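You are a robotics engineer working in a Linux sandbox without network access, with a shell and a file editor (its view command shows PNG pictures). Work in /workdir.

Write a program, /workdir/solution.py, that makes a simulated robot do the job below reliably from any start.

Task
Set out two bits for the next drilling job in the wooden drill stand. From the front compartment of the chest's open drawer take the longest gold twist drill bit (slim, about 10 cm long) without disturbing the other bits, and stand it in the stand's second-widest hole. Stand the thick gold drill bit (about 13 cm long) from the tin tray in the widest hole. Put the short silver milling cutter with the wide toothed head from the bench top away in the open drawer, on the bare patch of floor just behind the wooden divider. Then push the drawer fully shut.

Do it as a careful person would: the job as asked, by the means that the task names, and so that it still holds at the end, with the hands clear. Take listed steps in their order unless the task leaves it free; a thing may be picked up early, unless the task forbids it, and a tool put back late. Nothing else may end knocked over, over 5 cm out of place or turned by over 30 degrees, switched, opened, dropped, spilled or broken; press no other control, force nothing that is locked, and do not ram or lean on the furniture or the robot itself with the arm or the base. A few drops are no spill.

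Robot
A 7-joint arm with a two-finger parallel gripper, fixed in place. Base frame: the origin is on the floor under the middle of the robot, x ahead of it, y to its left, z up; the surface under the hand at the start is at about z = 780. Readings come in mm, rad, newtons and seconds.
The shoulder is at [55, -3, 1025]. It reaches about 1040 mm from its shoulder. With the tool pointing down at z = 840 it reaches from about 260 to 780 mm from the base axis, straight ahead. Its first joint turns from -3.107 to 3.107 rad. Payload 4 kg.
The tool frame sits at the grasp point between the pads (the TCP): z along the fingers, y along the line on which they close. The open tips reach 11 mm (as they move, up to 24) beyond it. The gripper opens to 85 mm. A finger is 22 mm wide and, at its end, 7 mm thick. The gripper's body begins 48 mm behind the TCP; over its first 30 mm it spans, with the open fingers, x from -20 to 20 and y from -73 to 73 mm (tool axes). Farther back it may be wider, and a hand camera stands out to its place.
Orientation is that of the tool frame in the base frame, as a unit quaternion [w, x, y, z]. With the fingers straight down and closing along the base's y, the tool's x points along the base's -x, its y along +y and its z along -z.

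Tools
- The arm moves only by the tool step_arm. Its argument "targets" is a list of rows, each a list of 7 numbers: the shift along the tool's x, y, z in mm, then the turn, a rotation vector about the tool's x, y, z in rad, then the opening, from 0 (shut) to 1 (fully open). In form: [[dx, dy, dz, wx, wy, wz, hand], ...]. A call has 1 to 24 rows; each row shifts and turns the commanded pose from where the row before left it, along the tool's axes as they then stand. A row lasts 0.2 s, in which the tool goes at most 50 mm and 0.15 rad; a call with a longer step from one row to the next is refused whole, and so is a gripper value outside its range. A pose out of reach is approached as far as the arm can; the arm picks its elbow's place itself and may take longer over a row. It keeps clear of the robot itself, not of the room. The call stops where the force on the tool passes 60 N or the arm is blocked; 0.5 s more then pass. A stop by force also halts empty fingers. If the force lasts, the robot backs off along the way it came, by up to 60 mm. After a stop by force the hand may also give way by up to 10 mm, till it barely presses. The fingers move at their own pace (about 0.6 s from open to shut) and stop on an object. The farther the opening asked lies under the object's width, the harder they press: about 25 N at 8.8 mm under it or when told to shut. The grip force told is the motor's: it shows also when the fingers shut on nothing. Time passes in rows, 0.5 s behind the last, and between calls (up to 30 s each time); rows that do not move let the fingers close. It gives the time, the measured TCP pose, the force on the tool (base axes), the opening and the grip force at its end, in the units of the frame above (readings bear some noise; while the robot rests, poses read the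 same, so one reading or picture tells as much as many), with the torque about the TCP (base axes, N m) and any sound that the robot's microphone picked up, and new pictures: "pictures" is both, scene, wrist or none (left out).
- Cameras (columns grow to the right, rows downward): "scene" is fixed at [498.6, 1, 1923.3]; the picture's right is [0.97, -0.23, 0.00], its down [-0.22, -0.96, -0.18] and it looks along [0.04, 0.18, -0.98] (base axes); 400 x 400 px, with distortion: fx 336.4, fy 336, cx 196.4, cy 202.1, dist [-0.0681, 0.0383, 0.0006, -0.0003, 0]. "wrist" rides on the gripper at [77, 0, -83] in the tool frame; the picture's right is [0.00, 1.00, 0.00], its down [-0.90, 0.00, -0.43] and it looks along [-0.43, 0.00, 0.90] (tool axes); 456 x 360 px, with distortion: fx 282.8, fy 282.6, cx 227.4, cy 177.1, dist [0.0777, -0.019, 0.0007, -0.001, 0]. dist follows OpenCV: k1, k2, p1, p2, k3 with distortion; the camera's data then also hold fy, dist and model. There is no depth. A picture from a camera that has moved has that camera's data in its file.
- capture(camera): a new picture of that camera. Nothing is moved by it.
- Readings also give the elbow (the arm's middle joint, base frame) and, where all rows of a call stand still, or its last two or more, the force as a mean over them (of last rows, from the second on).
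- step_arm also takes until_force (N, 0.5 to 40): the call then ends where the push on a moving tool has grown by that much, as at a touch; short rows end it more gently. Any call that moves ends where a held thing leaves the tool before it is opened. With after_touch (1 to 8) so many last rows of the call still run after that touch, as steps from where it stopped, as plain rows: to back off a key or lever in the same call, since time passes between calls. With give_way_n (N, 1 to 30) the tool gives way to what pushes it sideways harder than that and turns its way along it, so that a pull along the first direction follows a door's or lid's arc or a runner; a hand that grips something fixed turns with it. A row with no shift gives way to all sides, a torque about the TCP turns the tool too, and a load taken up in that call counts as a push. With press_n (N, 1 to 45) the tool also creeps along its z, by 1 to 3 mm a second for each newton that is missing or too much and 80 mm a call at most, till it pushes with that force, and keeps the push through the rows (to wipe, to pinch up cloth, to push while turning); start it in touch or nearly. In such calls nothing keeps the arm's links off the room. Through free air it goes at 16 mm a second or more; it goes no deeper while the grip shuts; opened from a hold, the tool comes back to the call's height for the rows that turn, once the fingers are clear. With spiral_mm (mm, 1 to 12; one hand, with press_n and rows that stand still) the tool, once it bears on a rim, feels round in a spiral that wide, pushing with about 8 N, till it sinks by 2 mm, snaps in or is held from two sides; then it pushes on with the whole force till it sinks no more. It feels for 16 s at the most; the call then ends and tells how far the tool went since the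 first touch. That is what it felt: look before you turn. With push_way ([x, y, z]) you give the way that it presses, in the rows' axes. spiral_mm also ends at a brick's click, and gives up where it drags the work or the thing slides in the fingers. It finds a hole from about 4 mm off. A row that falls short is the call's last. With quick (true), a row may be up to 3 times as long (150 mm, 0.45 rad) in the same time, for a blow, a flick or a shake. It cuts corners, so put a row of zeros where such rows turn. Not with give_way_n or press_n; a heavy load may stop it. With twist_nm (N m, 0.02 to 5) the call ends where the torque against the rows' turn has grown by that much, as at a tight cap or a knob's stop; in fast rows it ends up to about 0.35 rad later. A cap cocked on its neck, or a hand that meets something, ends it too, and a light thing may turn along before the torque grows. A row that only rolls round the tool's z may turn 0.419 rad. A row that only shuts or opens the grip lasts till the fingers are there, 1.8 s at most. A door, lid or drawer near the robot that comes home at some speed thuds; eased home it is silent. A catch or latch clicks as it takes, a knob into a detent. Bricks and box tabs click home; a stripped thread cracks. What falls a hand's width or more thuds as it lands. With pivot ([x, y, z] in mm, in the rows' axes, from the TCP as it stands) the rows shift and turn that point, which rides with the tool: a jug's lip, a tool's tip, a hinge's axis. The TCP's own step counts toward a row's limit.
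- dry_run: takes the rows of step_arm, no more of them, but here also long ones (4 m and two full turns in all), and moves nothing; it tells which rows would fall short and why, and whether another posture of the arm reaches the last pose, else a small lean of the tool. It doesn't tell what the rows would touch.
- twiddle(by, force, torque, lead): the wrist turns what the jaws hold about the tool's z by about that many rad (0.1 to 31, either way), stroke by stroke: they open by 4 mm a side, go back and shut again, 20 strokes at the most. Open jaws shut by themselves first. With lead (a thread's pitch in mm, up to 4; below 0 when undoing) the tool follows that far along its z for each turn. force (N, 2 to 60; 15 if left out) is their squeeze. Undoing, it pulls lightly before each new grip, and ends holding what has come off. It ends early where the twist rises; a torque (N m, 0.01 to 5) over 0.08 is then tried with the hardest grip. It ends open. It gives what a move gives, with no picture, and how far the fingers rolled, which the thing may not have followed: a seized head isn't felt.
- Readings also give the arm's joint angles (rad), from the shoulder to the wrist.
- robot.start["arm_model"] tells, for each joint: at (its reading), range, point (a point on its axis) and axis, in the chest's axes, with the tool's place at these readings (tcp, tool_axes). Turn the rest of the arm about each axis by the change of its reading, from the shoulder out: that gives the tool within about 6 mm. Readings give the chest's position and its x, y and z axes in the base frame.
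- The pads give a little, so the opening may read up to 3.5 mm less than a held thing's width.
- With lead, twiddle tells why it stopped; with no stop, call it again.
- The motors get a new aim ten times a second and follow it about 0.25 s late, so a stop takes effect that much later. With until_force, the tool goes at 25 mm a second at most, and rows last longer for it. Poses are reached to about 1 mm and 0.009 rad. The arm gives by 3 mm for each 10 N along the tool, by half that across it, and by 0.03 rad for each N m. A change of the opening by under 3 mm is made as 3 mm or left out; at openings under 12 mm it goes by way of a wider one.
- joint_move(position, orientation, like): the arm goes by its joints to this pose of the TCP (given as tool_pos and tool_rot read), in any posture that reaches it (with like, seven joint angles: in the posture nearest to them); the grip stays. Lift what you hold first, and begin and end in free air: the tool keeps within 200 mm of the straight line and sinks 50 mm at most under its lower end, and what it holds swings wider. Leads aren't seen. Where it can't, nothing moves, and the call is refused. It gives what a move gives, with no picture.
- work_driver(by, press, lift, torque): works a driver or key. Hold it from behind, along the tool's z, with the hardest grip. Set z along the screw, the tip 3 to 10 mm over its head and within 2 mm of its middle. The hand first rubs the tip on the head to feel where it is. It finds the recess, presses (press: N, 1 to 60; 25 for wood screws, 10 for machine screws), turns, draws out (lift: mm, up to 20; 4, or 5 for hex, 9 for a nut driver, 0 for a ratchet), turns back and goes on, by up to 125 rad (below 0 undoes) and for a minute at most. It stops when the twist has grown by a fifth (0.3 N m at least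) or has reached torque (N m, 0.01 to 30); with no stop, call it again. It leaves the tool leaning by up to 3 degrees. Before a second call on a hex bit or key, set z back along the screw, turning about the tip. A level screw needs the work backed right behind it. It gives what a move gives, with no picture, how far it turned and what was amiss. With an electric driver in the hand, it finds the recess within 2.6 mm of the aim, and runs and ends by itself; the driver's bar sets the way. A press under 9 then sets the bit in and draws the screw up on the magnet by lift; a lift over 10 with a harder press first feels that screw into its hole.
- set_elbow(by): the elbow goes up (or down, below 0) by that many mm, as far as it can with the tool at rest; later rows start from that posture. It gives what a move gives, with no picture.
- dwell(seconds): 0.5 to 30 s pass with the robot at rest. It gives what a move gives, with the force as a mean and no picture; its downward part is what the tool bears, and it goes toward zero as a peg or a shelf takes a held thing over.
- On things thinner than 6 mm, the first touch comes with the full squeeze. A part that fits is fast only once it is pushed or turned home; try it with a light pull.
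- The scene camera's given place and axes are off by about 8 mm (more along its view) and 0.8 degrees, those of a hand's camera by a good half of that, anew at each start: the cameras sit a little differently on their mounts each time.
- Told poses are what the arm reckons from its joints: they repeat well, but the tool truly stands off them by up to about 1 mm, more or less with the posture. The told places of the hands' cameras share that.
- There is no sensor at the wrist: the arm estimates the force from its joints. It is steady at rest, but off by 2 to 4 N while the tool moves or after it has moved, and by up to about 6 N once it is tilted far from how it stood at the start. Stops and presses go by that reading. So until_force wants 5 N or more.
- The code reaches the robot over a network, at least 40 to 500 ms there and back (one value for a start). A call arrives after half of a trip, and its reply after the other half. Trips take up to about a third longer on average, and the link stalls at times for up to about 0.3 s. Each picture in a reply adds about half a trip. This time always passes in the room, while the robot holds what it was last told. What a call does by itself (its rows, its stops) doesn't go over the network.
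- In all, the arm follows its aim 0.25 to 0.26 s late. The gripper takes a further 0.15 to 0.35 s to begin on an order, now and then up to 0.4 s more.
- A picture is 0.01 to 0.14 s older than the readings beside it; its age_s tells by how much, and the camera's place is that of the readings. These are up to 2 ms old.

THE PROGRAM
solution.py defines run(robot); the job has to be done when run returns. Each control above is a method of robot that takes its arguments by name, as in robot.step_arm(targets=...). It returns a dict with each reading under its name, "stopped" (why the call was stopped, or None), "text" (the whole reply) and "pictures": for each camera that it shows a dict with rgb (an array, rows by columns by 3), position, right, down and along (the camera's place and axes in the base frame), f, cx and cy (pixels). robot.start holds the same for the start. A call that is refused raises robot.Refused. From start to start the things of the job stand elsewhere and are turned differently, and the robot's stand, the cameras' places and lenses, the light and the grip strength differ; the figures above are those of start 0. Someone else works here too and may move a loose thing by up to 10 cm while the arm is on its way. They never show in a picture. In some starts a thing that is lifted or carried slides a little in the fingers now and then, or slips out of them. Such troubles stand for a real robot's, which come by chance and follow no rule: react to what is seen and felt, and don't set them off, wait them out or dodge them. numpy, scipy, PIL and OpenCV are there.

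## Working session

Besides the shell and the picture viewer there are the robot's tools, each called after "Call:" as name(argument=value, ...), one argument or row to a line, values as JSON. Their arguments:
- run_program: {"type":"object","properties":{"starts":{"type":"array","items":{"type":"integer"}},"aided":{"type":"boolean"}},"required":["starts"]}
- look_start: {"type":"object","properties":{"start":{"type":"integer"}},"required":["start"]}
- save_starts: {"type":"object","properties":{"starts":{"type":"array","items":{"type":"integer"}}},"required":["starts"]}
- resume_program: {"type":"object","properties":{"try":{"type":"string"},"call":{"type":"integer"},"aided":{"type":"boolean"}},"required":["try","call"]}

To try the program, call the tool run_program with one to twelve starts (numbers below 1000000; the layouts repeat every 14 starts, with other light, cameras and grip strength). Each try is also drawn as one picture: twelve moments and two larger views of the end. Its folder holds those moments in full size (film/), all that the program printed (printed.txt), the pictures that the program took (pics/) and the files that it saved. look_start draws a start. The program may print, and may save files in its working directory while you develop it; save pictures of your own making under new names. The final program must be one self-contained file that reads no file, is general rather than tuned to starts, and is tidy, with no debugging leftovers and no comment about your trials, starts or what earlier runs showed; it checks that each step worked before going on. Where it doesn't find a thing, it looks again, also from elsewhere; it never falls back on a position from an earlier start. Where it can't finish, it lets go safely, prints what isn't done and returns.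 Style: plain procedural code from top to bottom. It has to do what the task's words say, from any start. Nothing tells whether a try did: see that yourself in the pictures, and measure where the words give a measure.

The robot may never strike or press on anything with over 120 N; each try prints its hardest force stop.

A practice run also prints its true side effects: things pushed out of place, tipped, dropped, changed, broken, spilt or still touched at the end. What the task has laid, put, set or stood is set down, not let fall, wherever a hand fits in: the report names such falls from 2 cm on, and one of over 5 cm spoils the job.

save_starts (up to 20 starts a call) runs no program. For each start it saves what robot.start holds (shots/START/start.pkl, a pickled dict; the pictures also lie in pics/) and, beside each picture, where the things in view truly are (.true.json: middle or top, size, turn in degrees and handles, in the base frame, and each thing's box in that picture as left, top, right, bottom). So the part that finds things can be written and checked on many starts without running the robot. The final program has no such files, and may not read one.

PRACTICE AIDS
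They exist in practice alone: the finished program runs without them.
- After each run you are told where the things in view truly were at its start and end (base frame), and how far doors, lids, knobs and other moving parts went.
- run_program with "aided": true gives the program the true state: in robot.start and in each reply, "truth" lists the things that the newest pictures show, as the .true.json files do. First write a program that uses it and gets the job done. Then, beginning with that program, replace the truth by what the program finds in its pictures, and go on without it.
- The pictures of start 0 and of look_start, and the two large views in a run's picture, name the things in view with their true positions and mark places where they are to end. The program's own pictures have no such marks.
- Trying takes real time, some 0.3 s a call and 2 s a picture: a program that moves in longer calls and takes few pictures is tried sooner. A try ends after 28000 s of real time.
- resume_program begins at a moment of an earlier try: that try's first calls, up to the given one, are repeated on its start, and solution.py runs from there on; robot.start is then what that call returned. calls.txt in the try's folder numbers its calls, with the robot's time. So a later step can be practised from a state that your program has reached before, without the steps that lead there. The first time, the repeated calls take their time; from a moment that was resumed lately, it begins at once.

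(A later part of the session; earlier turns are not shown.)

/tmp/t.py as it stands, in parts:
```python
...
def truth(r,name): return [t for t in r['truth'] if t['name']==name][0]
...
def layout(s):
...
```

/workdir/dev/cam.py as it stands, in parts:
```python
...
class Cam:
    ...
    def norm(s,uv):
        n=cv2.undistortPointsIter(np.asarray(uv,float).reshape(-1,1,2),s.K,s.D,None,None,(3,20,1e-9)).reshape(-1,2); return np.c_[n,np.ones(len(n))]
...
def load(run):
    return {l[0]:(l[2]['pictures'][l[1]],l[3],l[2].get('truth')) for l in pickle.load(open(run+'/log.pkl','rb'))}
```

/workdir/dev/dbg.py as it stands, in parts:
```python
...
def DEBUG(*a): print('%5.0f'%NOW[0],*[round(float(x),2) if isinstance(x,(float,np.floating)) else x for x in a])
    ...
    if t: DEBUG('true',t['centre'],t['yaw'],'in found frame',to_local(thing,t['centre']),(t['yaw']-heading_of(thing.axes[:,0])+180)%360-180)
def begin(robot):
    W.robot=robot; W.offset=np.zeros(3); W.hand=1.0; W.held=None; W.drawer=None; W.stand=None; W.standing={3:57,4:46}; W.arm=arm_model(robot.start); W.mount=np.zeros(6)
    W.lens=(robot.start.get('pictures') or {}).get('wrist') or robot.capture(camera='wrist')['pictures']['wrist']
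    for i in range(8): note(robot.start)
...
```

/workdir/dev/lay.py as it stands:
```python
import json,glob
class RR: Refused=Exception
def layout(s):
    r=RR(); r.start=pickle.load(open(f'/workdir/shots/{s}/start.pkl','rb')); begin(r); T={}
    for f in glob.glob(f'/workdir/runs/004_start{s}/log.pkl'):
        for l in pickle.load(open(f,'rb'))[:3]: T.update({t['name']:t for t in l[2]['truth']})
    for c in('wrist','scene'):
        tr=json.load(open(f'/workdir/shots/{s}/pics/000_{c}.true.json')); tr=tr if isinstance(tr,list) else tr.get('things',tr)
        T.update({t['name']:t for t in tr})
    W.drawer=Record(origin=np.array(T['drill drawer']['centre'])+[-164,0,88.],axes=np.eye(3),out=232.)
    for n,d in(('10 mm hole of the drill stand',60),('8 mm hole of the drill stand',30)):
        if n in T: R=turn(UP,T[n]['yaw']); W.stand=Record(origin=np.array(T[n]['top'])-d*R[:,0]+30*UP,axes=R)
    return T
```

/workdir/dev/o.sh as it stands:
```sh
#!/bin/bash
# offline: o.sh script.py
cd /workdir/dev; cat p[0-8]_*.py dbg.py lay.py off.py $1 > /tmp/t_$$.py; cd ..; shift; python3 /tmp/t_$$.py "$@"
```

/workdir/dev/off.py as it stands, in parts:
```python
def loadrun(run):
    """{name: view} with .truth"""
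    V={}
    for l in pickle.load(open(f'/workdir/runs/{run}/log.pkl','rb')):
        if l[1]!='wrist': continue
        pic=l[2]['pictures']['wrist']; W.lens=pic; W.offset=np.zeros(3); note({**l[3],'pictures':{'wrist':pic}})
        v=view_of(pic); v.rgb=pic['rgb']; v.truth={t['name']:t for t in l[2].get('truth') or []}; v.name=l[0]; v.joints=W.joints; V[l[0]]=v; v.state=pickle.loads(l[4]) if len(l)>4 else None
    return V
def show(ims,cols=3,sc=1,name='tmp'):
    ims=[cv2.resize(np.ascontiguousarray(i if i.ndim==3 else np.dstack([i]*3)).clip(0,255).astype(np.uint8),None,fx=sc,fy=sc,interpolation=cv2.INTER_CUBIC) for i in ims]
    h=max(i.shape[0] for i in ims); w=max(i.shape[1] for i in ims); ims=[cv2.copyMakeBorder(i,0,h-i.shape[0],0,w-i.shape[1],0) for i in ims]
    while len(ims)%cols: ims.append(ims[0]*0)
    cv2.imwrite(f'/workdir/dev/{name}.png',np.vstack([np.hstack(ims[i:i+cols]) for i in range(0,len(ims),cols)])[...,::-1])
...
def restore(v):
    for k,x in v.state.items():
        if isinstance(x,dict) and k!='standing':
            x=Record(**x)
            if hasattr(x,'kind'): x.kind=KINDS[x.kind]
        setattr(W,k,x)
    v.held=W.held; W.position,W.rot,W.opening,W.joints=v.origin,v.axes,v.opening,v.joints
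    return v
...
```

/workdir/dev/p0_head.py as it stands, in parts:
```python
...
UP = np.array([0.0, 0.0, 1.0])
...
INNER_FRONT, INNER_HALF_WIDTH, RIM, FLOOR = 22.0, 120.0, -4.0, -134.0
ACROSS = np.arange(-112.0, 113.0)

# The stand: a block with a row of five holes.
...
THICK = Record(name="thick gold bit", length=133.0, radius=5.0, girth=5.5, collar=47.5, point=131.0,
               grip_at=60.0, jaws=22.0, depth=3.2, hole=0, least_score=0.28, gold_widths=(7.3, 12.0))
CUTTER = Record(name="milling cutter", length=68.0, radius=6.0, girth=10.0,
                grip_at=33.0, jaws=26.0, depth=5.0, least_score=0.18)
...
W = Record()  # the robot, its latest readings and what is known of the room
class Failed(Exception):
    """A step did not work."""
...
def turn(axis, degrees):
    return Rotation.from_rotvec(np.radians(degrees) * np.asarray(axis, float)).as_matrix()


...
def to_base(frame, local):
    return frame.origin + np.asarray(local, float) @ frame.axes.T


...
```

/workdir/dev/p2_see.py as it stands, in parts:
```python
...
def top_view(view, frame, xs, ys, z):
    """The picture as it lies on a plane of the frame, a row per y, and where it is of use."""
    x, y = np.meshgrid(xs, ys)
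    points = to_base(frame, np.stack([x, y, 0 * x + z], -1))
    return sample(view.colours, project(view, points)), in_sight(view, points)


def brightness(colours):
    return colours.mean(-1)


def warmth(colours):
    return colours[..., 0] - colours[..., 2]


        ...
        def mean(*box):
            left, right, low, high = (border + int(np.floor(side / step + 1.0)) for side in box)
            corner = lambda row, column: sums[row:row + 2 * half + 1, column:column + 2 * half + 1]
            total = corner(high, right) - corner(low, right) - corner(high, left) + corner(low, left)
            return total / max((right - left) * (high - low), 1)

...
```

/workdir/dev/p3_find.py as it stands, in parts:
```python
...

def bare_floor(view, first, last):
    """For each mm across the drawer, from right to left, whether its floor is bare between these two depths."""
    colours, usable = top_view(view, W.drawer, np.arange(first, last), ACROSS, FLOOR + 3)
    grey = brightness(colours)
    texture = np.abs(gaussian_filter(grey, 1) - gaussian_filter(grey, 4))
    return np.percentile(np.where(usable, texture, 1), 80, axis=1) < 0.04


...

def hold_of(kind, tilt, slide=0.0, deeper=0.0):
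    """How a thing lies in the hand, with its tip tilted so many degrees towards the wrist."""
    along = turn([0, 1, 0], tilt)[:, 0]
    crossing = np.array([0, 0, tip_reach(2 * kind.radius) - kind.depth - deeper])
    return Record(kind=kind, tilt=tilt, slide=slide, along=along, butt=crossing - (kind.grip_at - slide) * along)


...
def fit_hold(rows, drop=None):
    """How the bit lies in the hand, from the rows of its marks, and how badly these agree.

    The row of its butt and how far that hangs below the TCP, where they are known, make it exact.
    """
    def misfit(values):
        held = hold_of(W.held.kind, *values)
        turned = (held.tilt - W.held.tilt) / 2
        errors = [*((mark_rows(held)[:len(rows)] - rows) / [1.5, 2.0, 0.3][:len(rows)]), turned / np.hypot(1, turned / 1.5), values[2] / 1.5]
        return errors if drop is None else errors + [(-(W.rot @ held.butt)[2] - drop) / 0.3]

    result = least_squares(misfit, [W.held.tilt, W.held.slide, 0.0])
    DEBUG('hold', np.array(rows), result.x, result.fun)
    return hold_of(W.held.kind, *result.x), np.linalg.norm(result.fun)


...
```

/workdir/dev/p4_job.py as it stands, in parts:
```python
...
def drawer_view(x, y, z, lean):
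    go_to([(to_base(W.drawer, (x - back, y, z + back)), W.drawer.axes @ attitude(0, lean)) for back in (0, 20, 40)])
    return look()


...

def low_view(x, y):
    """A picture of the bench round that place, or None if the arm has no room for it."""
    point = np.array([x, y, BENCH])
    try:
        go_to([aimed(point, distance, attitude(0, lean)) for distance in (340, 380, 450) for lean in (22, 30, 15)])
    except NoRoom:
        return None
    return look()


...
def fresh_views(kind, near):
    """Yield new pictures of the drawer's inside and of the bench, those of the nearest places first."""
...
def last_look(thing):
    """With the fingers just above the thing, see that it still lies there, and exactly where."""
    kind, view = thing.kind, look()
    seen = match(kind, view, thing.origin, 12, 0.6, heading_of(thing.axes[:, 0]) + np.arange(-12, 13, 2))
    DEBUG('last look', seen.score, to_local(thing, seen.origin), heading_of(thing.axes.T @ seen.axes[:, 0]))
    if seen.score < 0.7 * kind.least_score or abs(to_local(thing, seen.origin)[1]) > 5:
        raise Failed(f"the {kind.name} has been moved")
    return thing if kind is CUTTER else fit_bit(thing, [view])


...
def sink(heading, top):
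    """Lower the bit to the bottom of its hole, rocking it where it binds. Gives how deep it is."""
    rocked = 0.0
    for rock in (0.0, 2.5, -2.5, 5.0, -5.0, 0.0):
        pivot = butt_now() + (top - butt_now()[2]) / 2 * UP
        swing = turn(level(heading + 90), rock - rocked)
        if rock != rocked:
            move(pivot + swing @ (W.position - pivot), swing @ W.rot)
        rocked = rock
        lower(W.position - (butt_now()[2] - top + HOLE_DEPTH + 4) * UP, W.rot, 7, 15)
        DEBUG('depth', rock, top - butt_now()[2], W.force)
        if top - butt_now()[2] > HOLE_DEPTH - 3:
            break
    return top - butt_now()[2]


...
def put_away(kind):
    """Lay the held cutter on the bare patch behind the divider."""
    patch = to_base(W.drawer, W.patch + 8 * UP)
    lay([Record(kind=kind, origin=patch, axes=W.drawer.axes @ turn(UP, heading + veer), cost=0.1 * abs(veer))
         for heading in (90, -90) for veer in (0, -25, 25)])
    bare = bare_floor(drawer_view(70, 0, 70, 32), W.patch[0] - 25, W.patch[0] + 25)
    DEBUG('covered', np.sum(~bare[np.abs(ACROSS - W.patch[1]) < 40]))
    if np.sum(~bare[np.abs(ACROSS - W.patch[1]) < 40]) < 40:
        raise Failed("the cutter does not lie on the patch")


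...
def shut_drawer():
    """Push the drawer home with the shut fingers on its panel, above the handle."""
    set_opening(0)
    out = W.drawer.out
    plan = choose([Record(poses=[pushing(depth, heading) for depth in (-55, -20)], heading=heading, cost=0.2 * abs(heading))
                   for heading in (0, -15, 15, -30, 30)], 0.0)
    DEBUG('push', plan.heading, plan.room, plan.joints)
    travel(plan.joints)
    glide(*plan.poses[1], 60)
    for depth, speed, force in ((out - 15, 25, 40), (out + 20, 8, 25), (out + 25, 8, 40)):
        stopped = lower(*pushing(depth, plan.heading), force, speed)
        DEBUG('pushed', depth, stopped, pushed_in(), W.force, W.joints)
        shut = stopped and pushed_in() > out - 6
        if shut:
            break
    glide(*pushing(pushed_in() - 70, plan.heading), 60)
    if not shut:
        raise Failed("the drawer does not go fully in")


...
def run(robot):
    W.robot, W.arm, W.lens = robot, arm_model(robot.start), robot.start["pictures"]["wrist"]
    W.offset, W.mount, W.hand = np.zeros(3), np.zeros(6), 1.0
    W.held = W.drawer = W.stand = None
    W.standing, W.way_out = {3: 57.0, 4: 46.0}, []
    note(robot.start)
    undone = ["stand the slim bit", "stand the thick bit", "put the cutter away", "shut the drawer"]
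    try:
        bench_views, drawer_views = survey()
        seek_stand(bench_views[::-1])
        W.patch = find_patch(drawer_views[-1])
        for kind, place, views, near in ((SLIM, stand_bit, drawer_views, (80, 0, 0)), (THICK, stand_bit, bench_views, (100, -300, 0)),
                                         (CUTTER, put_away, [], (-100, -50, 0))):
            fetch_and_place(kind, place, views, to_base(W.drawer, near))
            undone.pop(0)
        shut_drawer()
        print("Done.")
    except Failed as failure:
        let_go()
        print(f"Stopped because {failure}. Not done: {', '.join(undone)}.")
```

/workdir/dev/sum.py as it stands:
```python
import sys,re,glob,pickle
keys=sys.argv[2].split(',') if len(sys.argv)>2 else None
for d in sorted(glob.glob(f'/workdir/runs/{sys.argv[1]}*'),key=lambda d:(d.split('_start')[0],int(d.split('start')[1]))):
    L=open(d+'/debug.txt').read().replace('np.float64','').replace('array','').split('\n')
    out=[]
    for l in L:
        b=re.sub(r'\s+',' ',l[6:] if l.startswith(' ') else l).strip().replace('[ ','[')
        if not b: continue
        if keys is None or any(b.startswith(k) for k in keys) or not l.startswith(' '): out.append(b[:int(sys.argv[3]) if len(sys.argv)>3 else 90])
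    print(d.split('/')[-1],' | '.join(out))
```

Call:
resume_program(
  try="024_start10",
  call=96,
  aided=true,
)

```text
start 10: the program ran to its end; ended at 220 s after 7 calls; force stops 0; side effects: dull drill is still touched; picture: runs/026_start10/film.png
truly, at the start (base frame, mm): 6.8 mm twist drill bit middle [556.0, 161.0, 1015.0], turned -42.0 degrees; 8 mm hole of the drill stand top [380.0, 320.0, 790.0], turned -90.0 degrees; used 10 mm twist drill bit middle [584.0, -212.0, 789.0], turned -84.0 degrees; 10 mm hole of the drill stand top [380.0, 290.0, 790.0], turned -90.0 degrees; T-slot mill middle [348.0, 51.0, 788.0], turned -97.0 degrees; drill drawer middle [639.0, 100.0, 1051.0], slid to 232.0 (shut 0.0, open 285.0); corner rounding mill middle [568.0, 109.0, 1012.0], turned 11.0 degrees; end mill middle [580.0, 125.0, 1010.0], turned 10.0 degrees; 5.5 mm twist drill bit middle [570.0, 178.0, 1008.0], turned 9.0 degrees; 9 mm twist drill bit middle [573.0, 189.0, 1015.0], turned -22.0 degrees; 5.5 mm twist drill bit middle [569.0, 200.0, 1008.0], turned 4.0 degrees; centre drill middle [597.0, 160.0, 1010.0], turned 11.0 degrees; 4.5 mm twist drill bit middle [568.0, 216.0, 1007.0], turned 1.0 degrees; wooden tube middle [618.0, 78.0, 1016.0], turned 34.0 degrees; roughing end mill middle [688.0, 129.0, 1010.0], turned 1.0 degrees; roughing end mill middle [692.0, 150.0, 1010.0], turned 1.0 degrees
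truly, at the end (base frame, mm): 6.8 mm twist drill bit middle [378.0, 315.0, 837.0], turned -138.0 degrees; 8 mm hole of the drill stand top [379.0, 316.0, 790.0], turned -90.0 degrees; used 10 mm twist drill bit middle [379.0, 285.0, 857.0], turned -42.0 degrees; 10 mm hole of the drill stand top [379.0, 286.0, 790.0], turned -90.0 degrees; T-slot mill middle [348.0, 51.0, 788.0], turned -97.0 degrees; drill drawer middle [639.0, 100.0, 1051.0], slid to 232.0 (shut 0.0, open 285.0); drill stand middle [379.0, 346.0, 800.0], turned -90.0 degrees; 5 mm twist drill bit middle [379.0, 376.0, 833.0], turned -134.0 degrees; 4.5 mm twist drill bit middle [568.0, 216.0, 1007.0], turned 1.0 degrees; 5.5 mm twist drill bit middle [569.0, 200.0, 1008.0], turned 4.0 degrees; 5.5 mm twist drill bit middle [568.0, 184.0, 1008.0], turned 9.0 degrees; 5.5 mm twist drill bit middle [570.0, 178.0, 1008.0], turned 9.0 degrees; 9 mm twist drill bit middle [573.0, 189.0, 1015.0], turned -22.0 degrees; 3.5 mm twist drill bit middle [566.0, 165.0, 1007.0], turned 10.0 degrees; 4 mm twist drill bit middle [585.0, 176.0, 1007.0], turned 9.0 degrees; digital caliper middle [620.0, 395.0, 784.0], turned -90.0 degrees
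truly, parts that move: drill drawer slides from 0 (shut) to 285 (open) mm: 232 at the start, 232 to 232 on the way, 232 at the end
```

```bash
cd /workdir; cat runs/026_start10/debug.txt
```

```text
  214 entered 6.5 [ 0.3  -0.42] [ 2.  -3.7 -0.3] [378.0, 285.0, 880.0] -155.0 91 [814.0, 947.0] [379.0, 286.0, 790.0] (0, [780.0, 820.0])
  216 rocked 7.0 [ 1.66 -0.45] [ 3.1 -3.7  1.5] [379.0, 285.0, 880.0] -42.0 89 [813.0, 946.0] [379.0, 285.0, 790.0] (0, [780.0, 820.0])
  220 (1.5, 0) 30.1 [ 1.61 -0.45] [ 2.9 -3.3  2.1] [379.0, 285.0, 857.0] -42.0 90 [790.0, 923.0] [379.0, 286.0, 790.0] (0, [780.0, 820.0])
```

```bash
cd /workdir; cat > dev/dist.py <<'E'
import pickle,glob,sys,numpy as np
for d in sorted(sum([glob.glob('/workdir/runs/'+a+'*') for a in sys.argv[1:]],[])):
    L=pickle.load(open(d+'/log.pkl','rb'))
    k=[i for i,l in enumerate(L) if l[0].endswith('view_stand')]
    if not k or not L[0][2]['truth']: continue
    k=k[0]; dy=[t for l in L[:k] for t in l[2]['truth'] if t['name']=='drill drawer'][0]['centre']; off=np.array(dy)-[639,200,1051]
    def things(ls):
        out={}
        for l in ls:
            dr=[t for t in l[2]['truth'] if t['name']=='drill drawer']
            if dr and dr[0]['centre'][0]!=dy[0]: continue
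            for t in l[2]['truth']:
                if 'centre' in t and 1000<t['centre'][2]<1030 and t['centre'][0]-off[0]<635 and not t['name'].startswith('6.8'): out.setdefault((t['name'],tuple(t['size'])),set()).add((*(np.array(t['centre'])-off).tolist(),t['yaw']))
        return out
    a,b=things(L[:k]),things(L[k:]); mv=[]
    for key in b:
        if key in a:
            for p in b[key]:
                q=min(a[key],key=lambda q:np.abs(np.subtract(p,q)).sum())
                if np.abs(np.subtract(p,q)).max()>1: mv.append((key[0][:12],q,np.subtract(p,q).tolist()))
    print(d.split('/')[-1],len(set(a)&set(b)),mv)
E
python3 dev/dist.py 020 021 022 023 024; python3 - <<'E'
import pickle,glob,numpy as np
S={}
for d in ('021_start0','022_start0','023_start0','024_start2','024_start4'):
    for l in pickle.load(open(f'runs/{d}/log.pkl','rb'))[:8]:
        for t in l[2]['truth']:
            if 'centre' in t and 1000<t['centre'][2]<1030 and t['centre'][0]<635 and t['centre'][1]>215: S[(t['name'],tuple(t['centre']))]=t
a=np.radians(-42); ax=np.array([np.cos(a),np.sin(a)]); ay=np.array([-ax[1],ax[0]])
for t in S.values():
    c=np.array(t['centre'][:2])-[556,261]; y=np.radians(t['yaw']); d=np.array([np.cos(y),np.sin(y)])*t['size'][0]/2
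    print(t['name'][:14].ljust(14),t['size'],t['foot_top_z'],[(round(p@ax+47.5),round(p@ay)) for p in (c-d,c+d)])
E
```

```text
020_start0 10 []
021_start0 20 []
022_start0 19 []
023_start0 24 [('wooden cap', (618.0, 112.0, 1017.0, 34.0), [0.0, 0.0, 0.0, -3.0]), ('wooden cap', (618.0, 112.0, 1017.0, 34.0), [0.0, 0.0, 0.0, -2.0])]
024_start1 22 []
024_start10 13 [('centre drill', (597.0, 260.0, 1010.0, 11.0), [0.0, -2.0, -2.0, 3.0])]
024_start2 16 [('centre drill', (597.0, 260.0, 1010.0, 11.0), [0.0, -1.0, -2.0, 4.0])]
024_start3 23 []
024_start4 14 []
6.8 mm twist d [95.0, 7.0, 7.0] [1008.0, 1022.0] [(0, 0), (95, 0)]
4.5 mm twist d [79.0, 4.0, 5.0] [1005.0, 1009.0] [(-9, 22), (49, 76)]
3.5 mm twist d [73.0, 4.0, 4.0] [1005.0, 1009.0] [(-5, 19), (48, 69)]
5 mm twist dri [70.0, 5.0, 5.0] [1005.0, 1010.0] [(-1, 18), (50, 65)]
9 mm twist dri [109.0, 9.0, 9.0] [1009.0, 1021.0] [(-10, 14), (93, 51)]
5.5 mm twist d [98.0, 6.0, 6.0] [1004.0, 1011.0] [(-3, 2), (65, 73)]
3.5 mm twist d [74.0, 4.0, 4.0] [1005.0, 1009.0] [(6, 5), (58, 59)]
5.5 mm twist d [96.0, 6.0, 6.0] [1005.0, 1011.0] [(11, -12), (71, 62)]
4 mm twist dri [75.0, 4.0, 4.0] [1005.0, 1009.0] [(15, 4), (65, 61)]
5.5 mm twist d [110.0, 6.0, 6.0] [1004.0, 1012.0] [(12, -21), (81, 65)]
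3.5 mm twist d [83.0, 4.0, 4.0] [1005.0, 1009.0] [(27, -23), (78, 42)]
3 mm twist dri [67.0, 3.0, 3.0] [1005.0, 1008.0] [(45, -48), (86, 5)]
3.5 mm twist d [62.0, 4.0, 4.0] [1005.0, 1009.0] [(44, -26), (81, 23)]
3.5 mm twist d [72.0, 4.0, 4.0] [1005.0, 1009.0] [(30, -13), (75, 43)]
end mill       [91.0, 10.0, 10.0] [1004.0, 1015.0] [(61, -47), (117, 25)]
3 mm twist dri [66.0, 3.0, 3.0] [1005.0, 1008.0] [(55, -41), (95, 12)]
centre drill   [60.0, 7.0, 7.0] [1003.0, 1016.0] [(61, 3), (97, 51)]
3 mm twist dri [55.0, 3.0, 3.0] [1005.0, 1008.0] [(49, -12), (79, 34)]
2.5 mm twist d [62.0, 2.0, 3.0] [1005.0, 1008.0] [(48, -11), (81, 41)]
4 mm twist dri [86.0, 4.0, 4.0] [1005.0, 1009.0] [(32, -3), (86, 64)]
2.5 mm twist d [66.0, 2.0, 3.0] [1005.0, 1008.0] [(73, -23), (113, 29)]
```

```bash
cd /workdir/dev; cat > t9.py <<'E'
layout(0); ims=[]
for run in ('023_start0','024_start1','024_start2','024_start3','024_start4','024_start10'):
    V=loadrun(run); names=list(V); k=max(i for i,n in enumerate(names) if n.endswith('low_view'))
    for n in names[k:k+3]:
        v=restore(V[n]); t=v.truth['T-slot mill']; f=Record(origin=np.array(t['centre']),axes=turn(UP,t['yaw']))
        c,u=top_view(v,f,np.arange(-50,50,0.25),np.arange(-22,22,0.25),0.)
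        ims.append((np.exp(c)-12)*(0.6+0.4*u[...,None]))
show(ims,3,1)
E
./o.sh t9.py
```

```text
(no output)
```

View /workdir/dev/tmp.png

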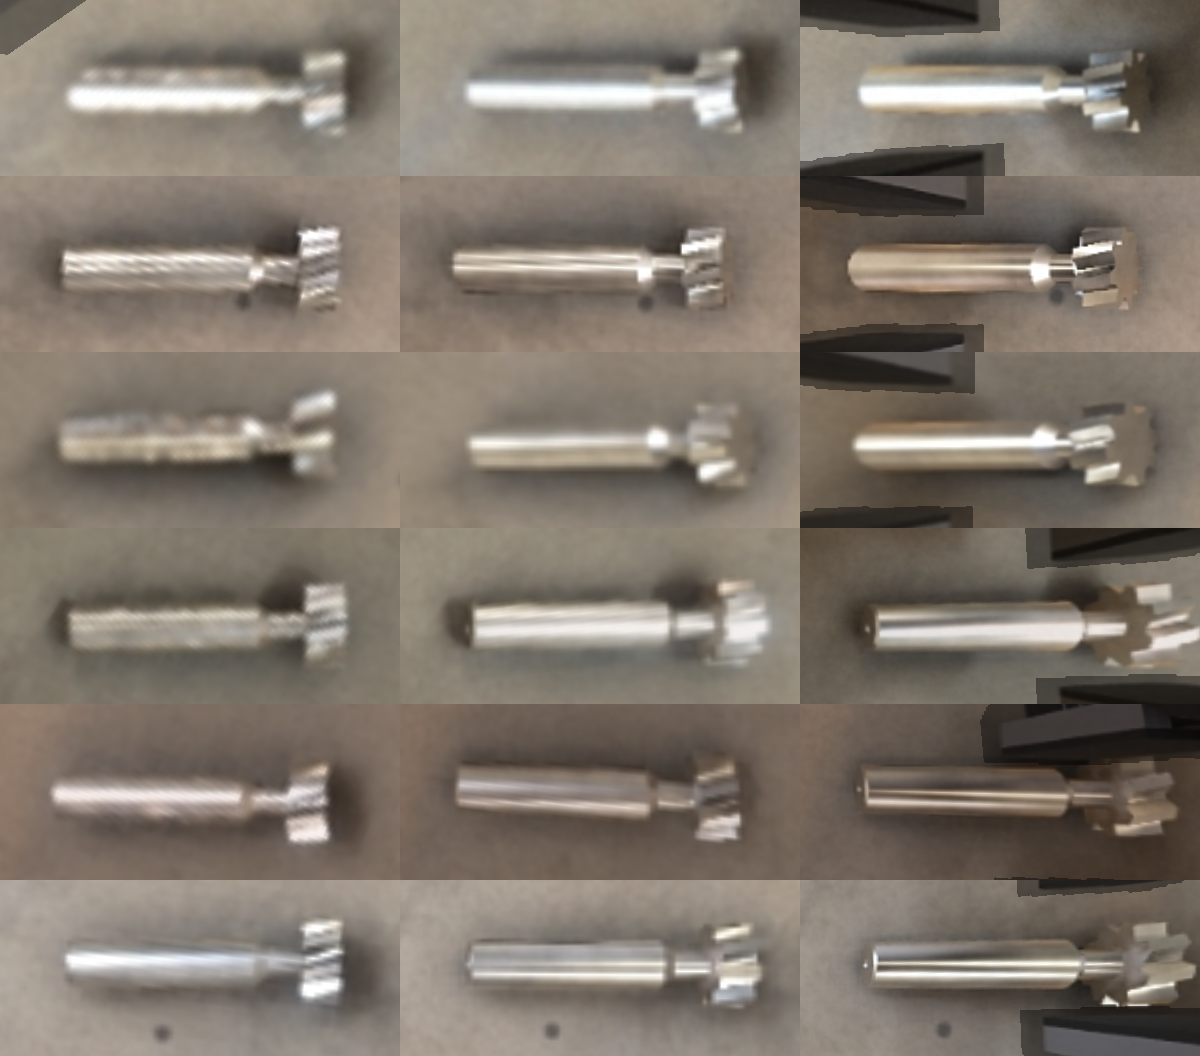

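```bash
cd /workdir/dev; python3 - <<'E'
s=open('p3_find.py').read()
a=s.index('def bare_floor('); b=s.index('def hold_of(')
s=s[:a]+'''def bare_floor(view):
    """A map of the drawer's floor, a row per mm across it, that tells where it is bare."""
    colours, usable = top_view(view, W.drawer, DEPTHS, ACROSS, FLOOR + 3)
    grey = brightness(colours)
    return usable & (gaussian_filter(np.abs(gaussian_filter(grey, 1) - gaussian_filter(grey, 4)), 1.5) < 0.04)


def find_patch(view):
    """Where to lay the cutter on the bare floor behind the divider, in the drawer's frame; None if there is no such floor."""
    bare = bare_floor(view)
    room = distance_transform_edt(np.pad(bare, 1))[1:-1, 1:-1]
    row, column = np.unravel_index(room.argmax(), room.shape)
    front = column - np.argmin(bare[row, column::-1])
    wood = np.median(warmth(top_view(view, W.drawer, DEPTHS[front] - np.arange(20), ACROSS, FLOOR + 19)[0]), axis=0)
    right, left = row - np.argmin(bare[row::-1, column]), row + np.argmin(bare[row:, column])
    DEBUG('patch', DEPTHS[front], ACROSS[right], ACROSS[left], room.max(), wood.max() - wood.min())
    if room.max() < 20 or left - right < CUTTER.length or wood.max() - wood.min() < 0.15:
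        return None
    # A little towards the drawer's middle, where the hand has more room.
    return np.array([DEPTHS[front] + 29, 0.85 * (ACROSS[left] + ACROSS[right]) / 2, FLOOR])


def covered_length(view):
    """Over how many mm across the drawer something lies on the patch."""
    patch = bare_floor(view)[np.ix_(np.abs(ACROSS - W.patch[1]) < 40, np.abs(DEPTHS - W.patch[0]) < 25)]
    return np.sum(patch.mean(1) < 0.8)


'''+s[b:]
s=s.replace('''    return hold_of(W.held.kind, *result.x), np.linalg.norm(result.fun)
''','''    held = hold_of(W.held.kind, *result.x)
    if abs(held.tilt - W.held.tilt) < 5.5:  # so small a turn is likelier an error of the camera
        held.tilt = W.held.tilt
    return held, np.linalg.norm(result.fun)
''')
open('p3_find.py','w').write(s)
s=open('p0_head.py').read()
s=s.replace('ACROSS = np.arange(-112.0, 113.0)\n','DEPTHS, ACROSS = np.arange(90.0, 250.0), np.arange(-112.0, 113.0)  # the part of its floor that is mapped\n')
open('p0_head.py','w').write(s)
s=open('p4_job.py').read()
s=s.replace('(0.0, 2.5, -2.5, 5.0, -5.0, 0.0)','(0.0, 1.5, -1.5, 3.5, -3.5, 0.0)')
s=s.replace('seen.score < 0.7 * kind.least_score','seen.score < kind.least_score / 2')
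a=s.index('    bare = bare_floor(drawer_view'); b=s.index('        raise Failed("the cutter does not lie')
s=s[:a]+'''    view = drawer_view(70, 0, 70, 32)
    DEBUG('covered', covered_length(view))
    if covered_length(view) < 40:
'''+s[b:]
s=s.replace('''def low_view(''','''def seek_patch(views):
    """Find the bare patch in the drawer in the pictures at hand, or else in new ones."""
    fresh = (drawer_view(70, y, 70, 32) for y in (-30, 30))
    for view in itertools.chain(views, fresh):
        W.patch = find_patch(view)
        if W.patch is not None:
            return
    raise Failed("there is no bare patch behind the divider")


def low_view(''')
s=s.replace("W.patch = find_patch(drawer_views[-1])","seek_patch(drawer_views[::-1])\n        SWEEP()")
s=s.replace('''cost=0.2 * abs(heading))
                   for heading in (0, -15, 15, -30, 30)], 0.0)''','''cost=0.2 * abs(heading + 15))
                   for heading in (-15, 0, -30, 15)], 0.0)''')
s=s.replace("((out - 15, 25, 40), (out + 20, 8, 25), (out + 25, 8, 40))","((out - 10, 25, 40), (out + 20, 4, 25), (out + 25, 8, 40))")
open('p4_job.py','w').write(s)
s=open('dbg.py').read()
s=s.replace('def begin(','def SWEEP(): list(fresh_views(THICK,W.position))\ndef begin(')
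open('dbg.py','w').write(s)
E
cat > t8.py <<'E'
layout(0)
for run in ('024_start1','024_start2','024_start3','024_start4','024_start6','024_start10'):
    V=loadrun(run); restore(V['04_drawer_view'])
    if '05_come_over' in V: restore(V['05_come_over'])
    else: W.drawer.out=233
    for n in ('03_drawer_view','04_drawer_view'): W.patch=find_patch(V[n])
    print(run,W.patch,to_base(W.drawer,W.patch),[covered_length(v) for n,v in V.items() if n.endswith('drawer_view')])
E
./o.sh t8.py; ./build.sh p0_head.py p1_arm.py p2_see.py p3_find.py p4_job.py dbg.py
```

```text
1493 ../solution.pyTraceback (most recent call last):
  File "/tmp/t_4953.py", line 1549, in <module>
    for n in ('03_drawer_view','04_drawer_view'): W.patch=find_patch(V[n])
                                                                     ~^^^
KeyError: '03_drawer_view'
```

```bash
cd /workdir/dev; cat > t8.py <<'E'
layout(0)
for run in ('024_start1','024_start2','024_start3','024_start4','024_start6','024_start10'):
    V=loadrun(run); N=list(V); D=[V[n] for n in N if n.endswith('drawer_view')]; C=[V[n] for n in N if n.endswith('come_over')]
    restore(C[0] if C else D[1])
    if not C: W.drawer.out=233
    for v in D[:2]: W.patch=find_patch(v)
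    print(run,N[3],W.patch,to_base(W.drawer,W.patch),[covered_length(v) for v in D])
E
./o.sh t8.py; head -3 ../runs/024_start*/debug.txt | grep -E "drawer|==" | cut -c1-120
```

```text
  251 patch 169.0 -81.0 17.0 40.0 0.37
  251 patch 166.0 -82.0 13.0 41.11 0.32
024_start1 03_bench_view [ 195.    -29.32 -134.  ] [ 667.41  219.8  1005.  ] [np.int64(0), np.int64(0), np.int64(74)]
  228 patch 170.0 -82.0 16.0 40.0 0.32
  228 patch 169.0 -82.0 14.0 40.0 0.31
024_start2 03_drawer_view [ 198.   -28.9 -134. ] [ 670.74  170.39 1005.  ] [np.int64(0), np.int64(0), np.int64(66)]
  237 patch 167.0 -82.0 15.0 41.0 0.29
  237 patch 168.0 -84.0 13.0 41.0 0.27
024_start3 03_drawer_view [ 197.    -30.18 -134.  ] [ 668.3   222.79 1005.  ] [np.int64(0), np.int64(0), np.int64(77)]
  224 patch 171.0 -82.0 15.0 39.0 0.37
  224 patch 169.0 -83.0 14.0 40.0 0.33
024_start4 03_drawer_view [ 198.    -29.32 -134.  ] [ 671.14  171.24 1005.  ] [np.int64(0), np.int64(0), np.int64(73)]
   31 patch 168.0 -83.0 16.0 41.0 0.3
   31 patch 168.0 -84.0 14.0 41.0 0.29
024_start6 03_drawer_view [ 197.    -29.75 -134.  ] [ 671.06  121.12 1005.  ] [np.int64(0), np.int64(0)]
  284 patch 169.0 -82.0 14.0 40.0 0.31
  284 patch 168.0 -84.0 13.0 40.79 0.27
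024_start10 03_drawer_view [ 197.    -30.18 -134.  ] [ 668.17   69.27 1005.  ] [np.int64(0), np.int64(0), np.int64(73)]
==> ../runs/024_start1/debug.txt <==
   26 drawer 0.23 [ 469.09  250.97 1139.  ] 0.31 [1.57 0.77 0.35 0.02 0.18 0.19]
   30 drawer 0.28 [ 471.98  249.06 1139.  ] 0.63 [1.57 0.77 0.35 0.02 0.18 0.19]
   36 drawer [ 472.33  248.58 1139.  ] 0.16 233.0
==> ../runs/024_start10/debug.txt <==
   24 drawer 0.3 [ 471.29   99.4  1139.  ] 0.85 [-7.05  5.14  8.27  0.09  0.16  0.32]
   33 drawer [ 471.19   99.59 1139.  ] -0.04 234.5
==> ../runs/024_start2/debug.txt <==
   24 drawer 0.31 [ 474.13  200.86 1139.  ] 0.61 [ 1.85  0.62 -3.57 -0.02  0.22  0.  ]
   32 drawer [ 472.8   199.72 1139.  ] -0.13 235.5
==> ../runs/024_start3/debug.txt <==
   24 drawer 0.27 [ 471.75  252.59 1139.  ] 0.86 [ 1.39 -1.53  3.69  0.04 -0.   -0.34]
   31 drawer [ 471.22  252.49 1139.  ] 0.14 233.5
==> ../runs/024_start4/debug.txt <==
   25 drawer 0.36 [ 474.56  202.31 1139.  ] 0.74 [-0.21 -3.04 -3.46 -0.02  0.07  0.04]
   33 drawer [ 473.28  201.46 1139.  ] -0.26 236.0
==> ../runs/024_start6/debug.txt <==
   24 drawer 0.21 [ 474.07  150.97 1139.  ] 0.73 [-0.09 -2.11  1.11  0.01  0.05  0.53]
   31 drawer [ 473.47  151.15 1139.  ] -0.01 234.5
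```

```bash
cd /workdir/dev; sed -i 's/pushed_in() > out - 6/pushed_in() > out - 11/; s/((out - 10, 25, 40), (out + 20, 4, 25), (out + 25, 8, 40))/((out - 16, 25, 40), (out + 15, 4, 25), (out + 20, 8, 40))/' p4_job.py; ./build.sh p0_head.py p1_arm.py p2_see.py p3_find.py p4_job.py dbg.py
```

```text
1493 ../solution.py
```

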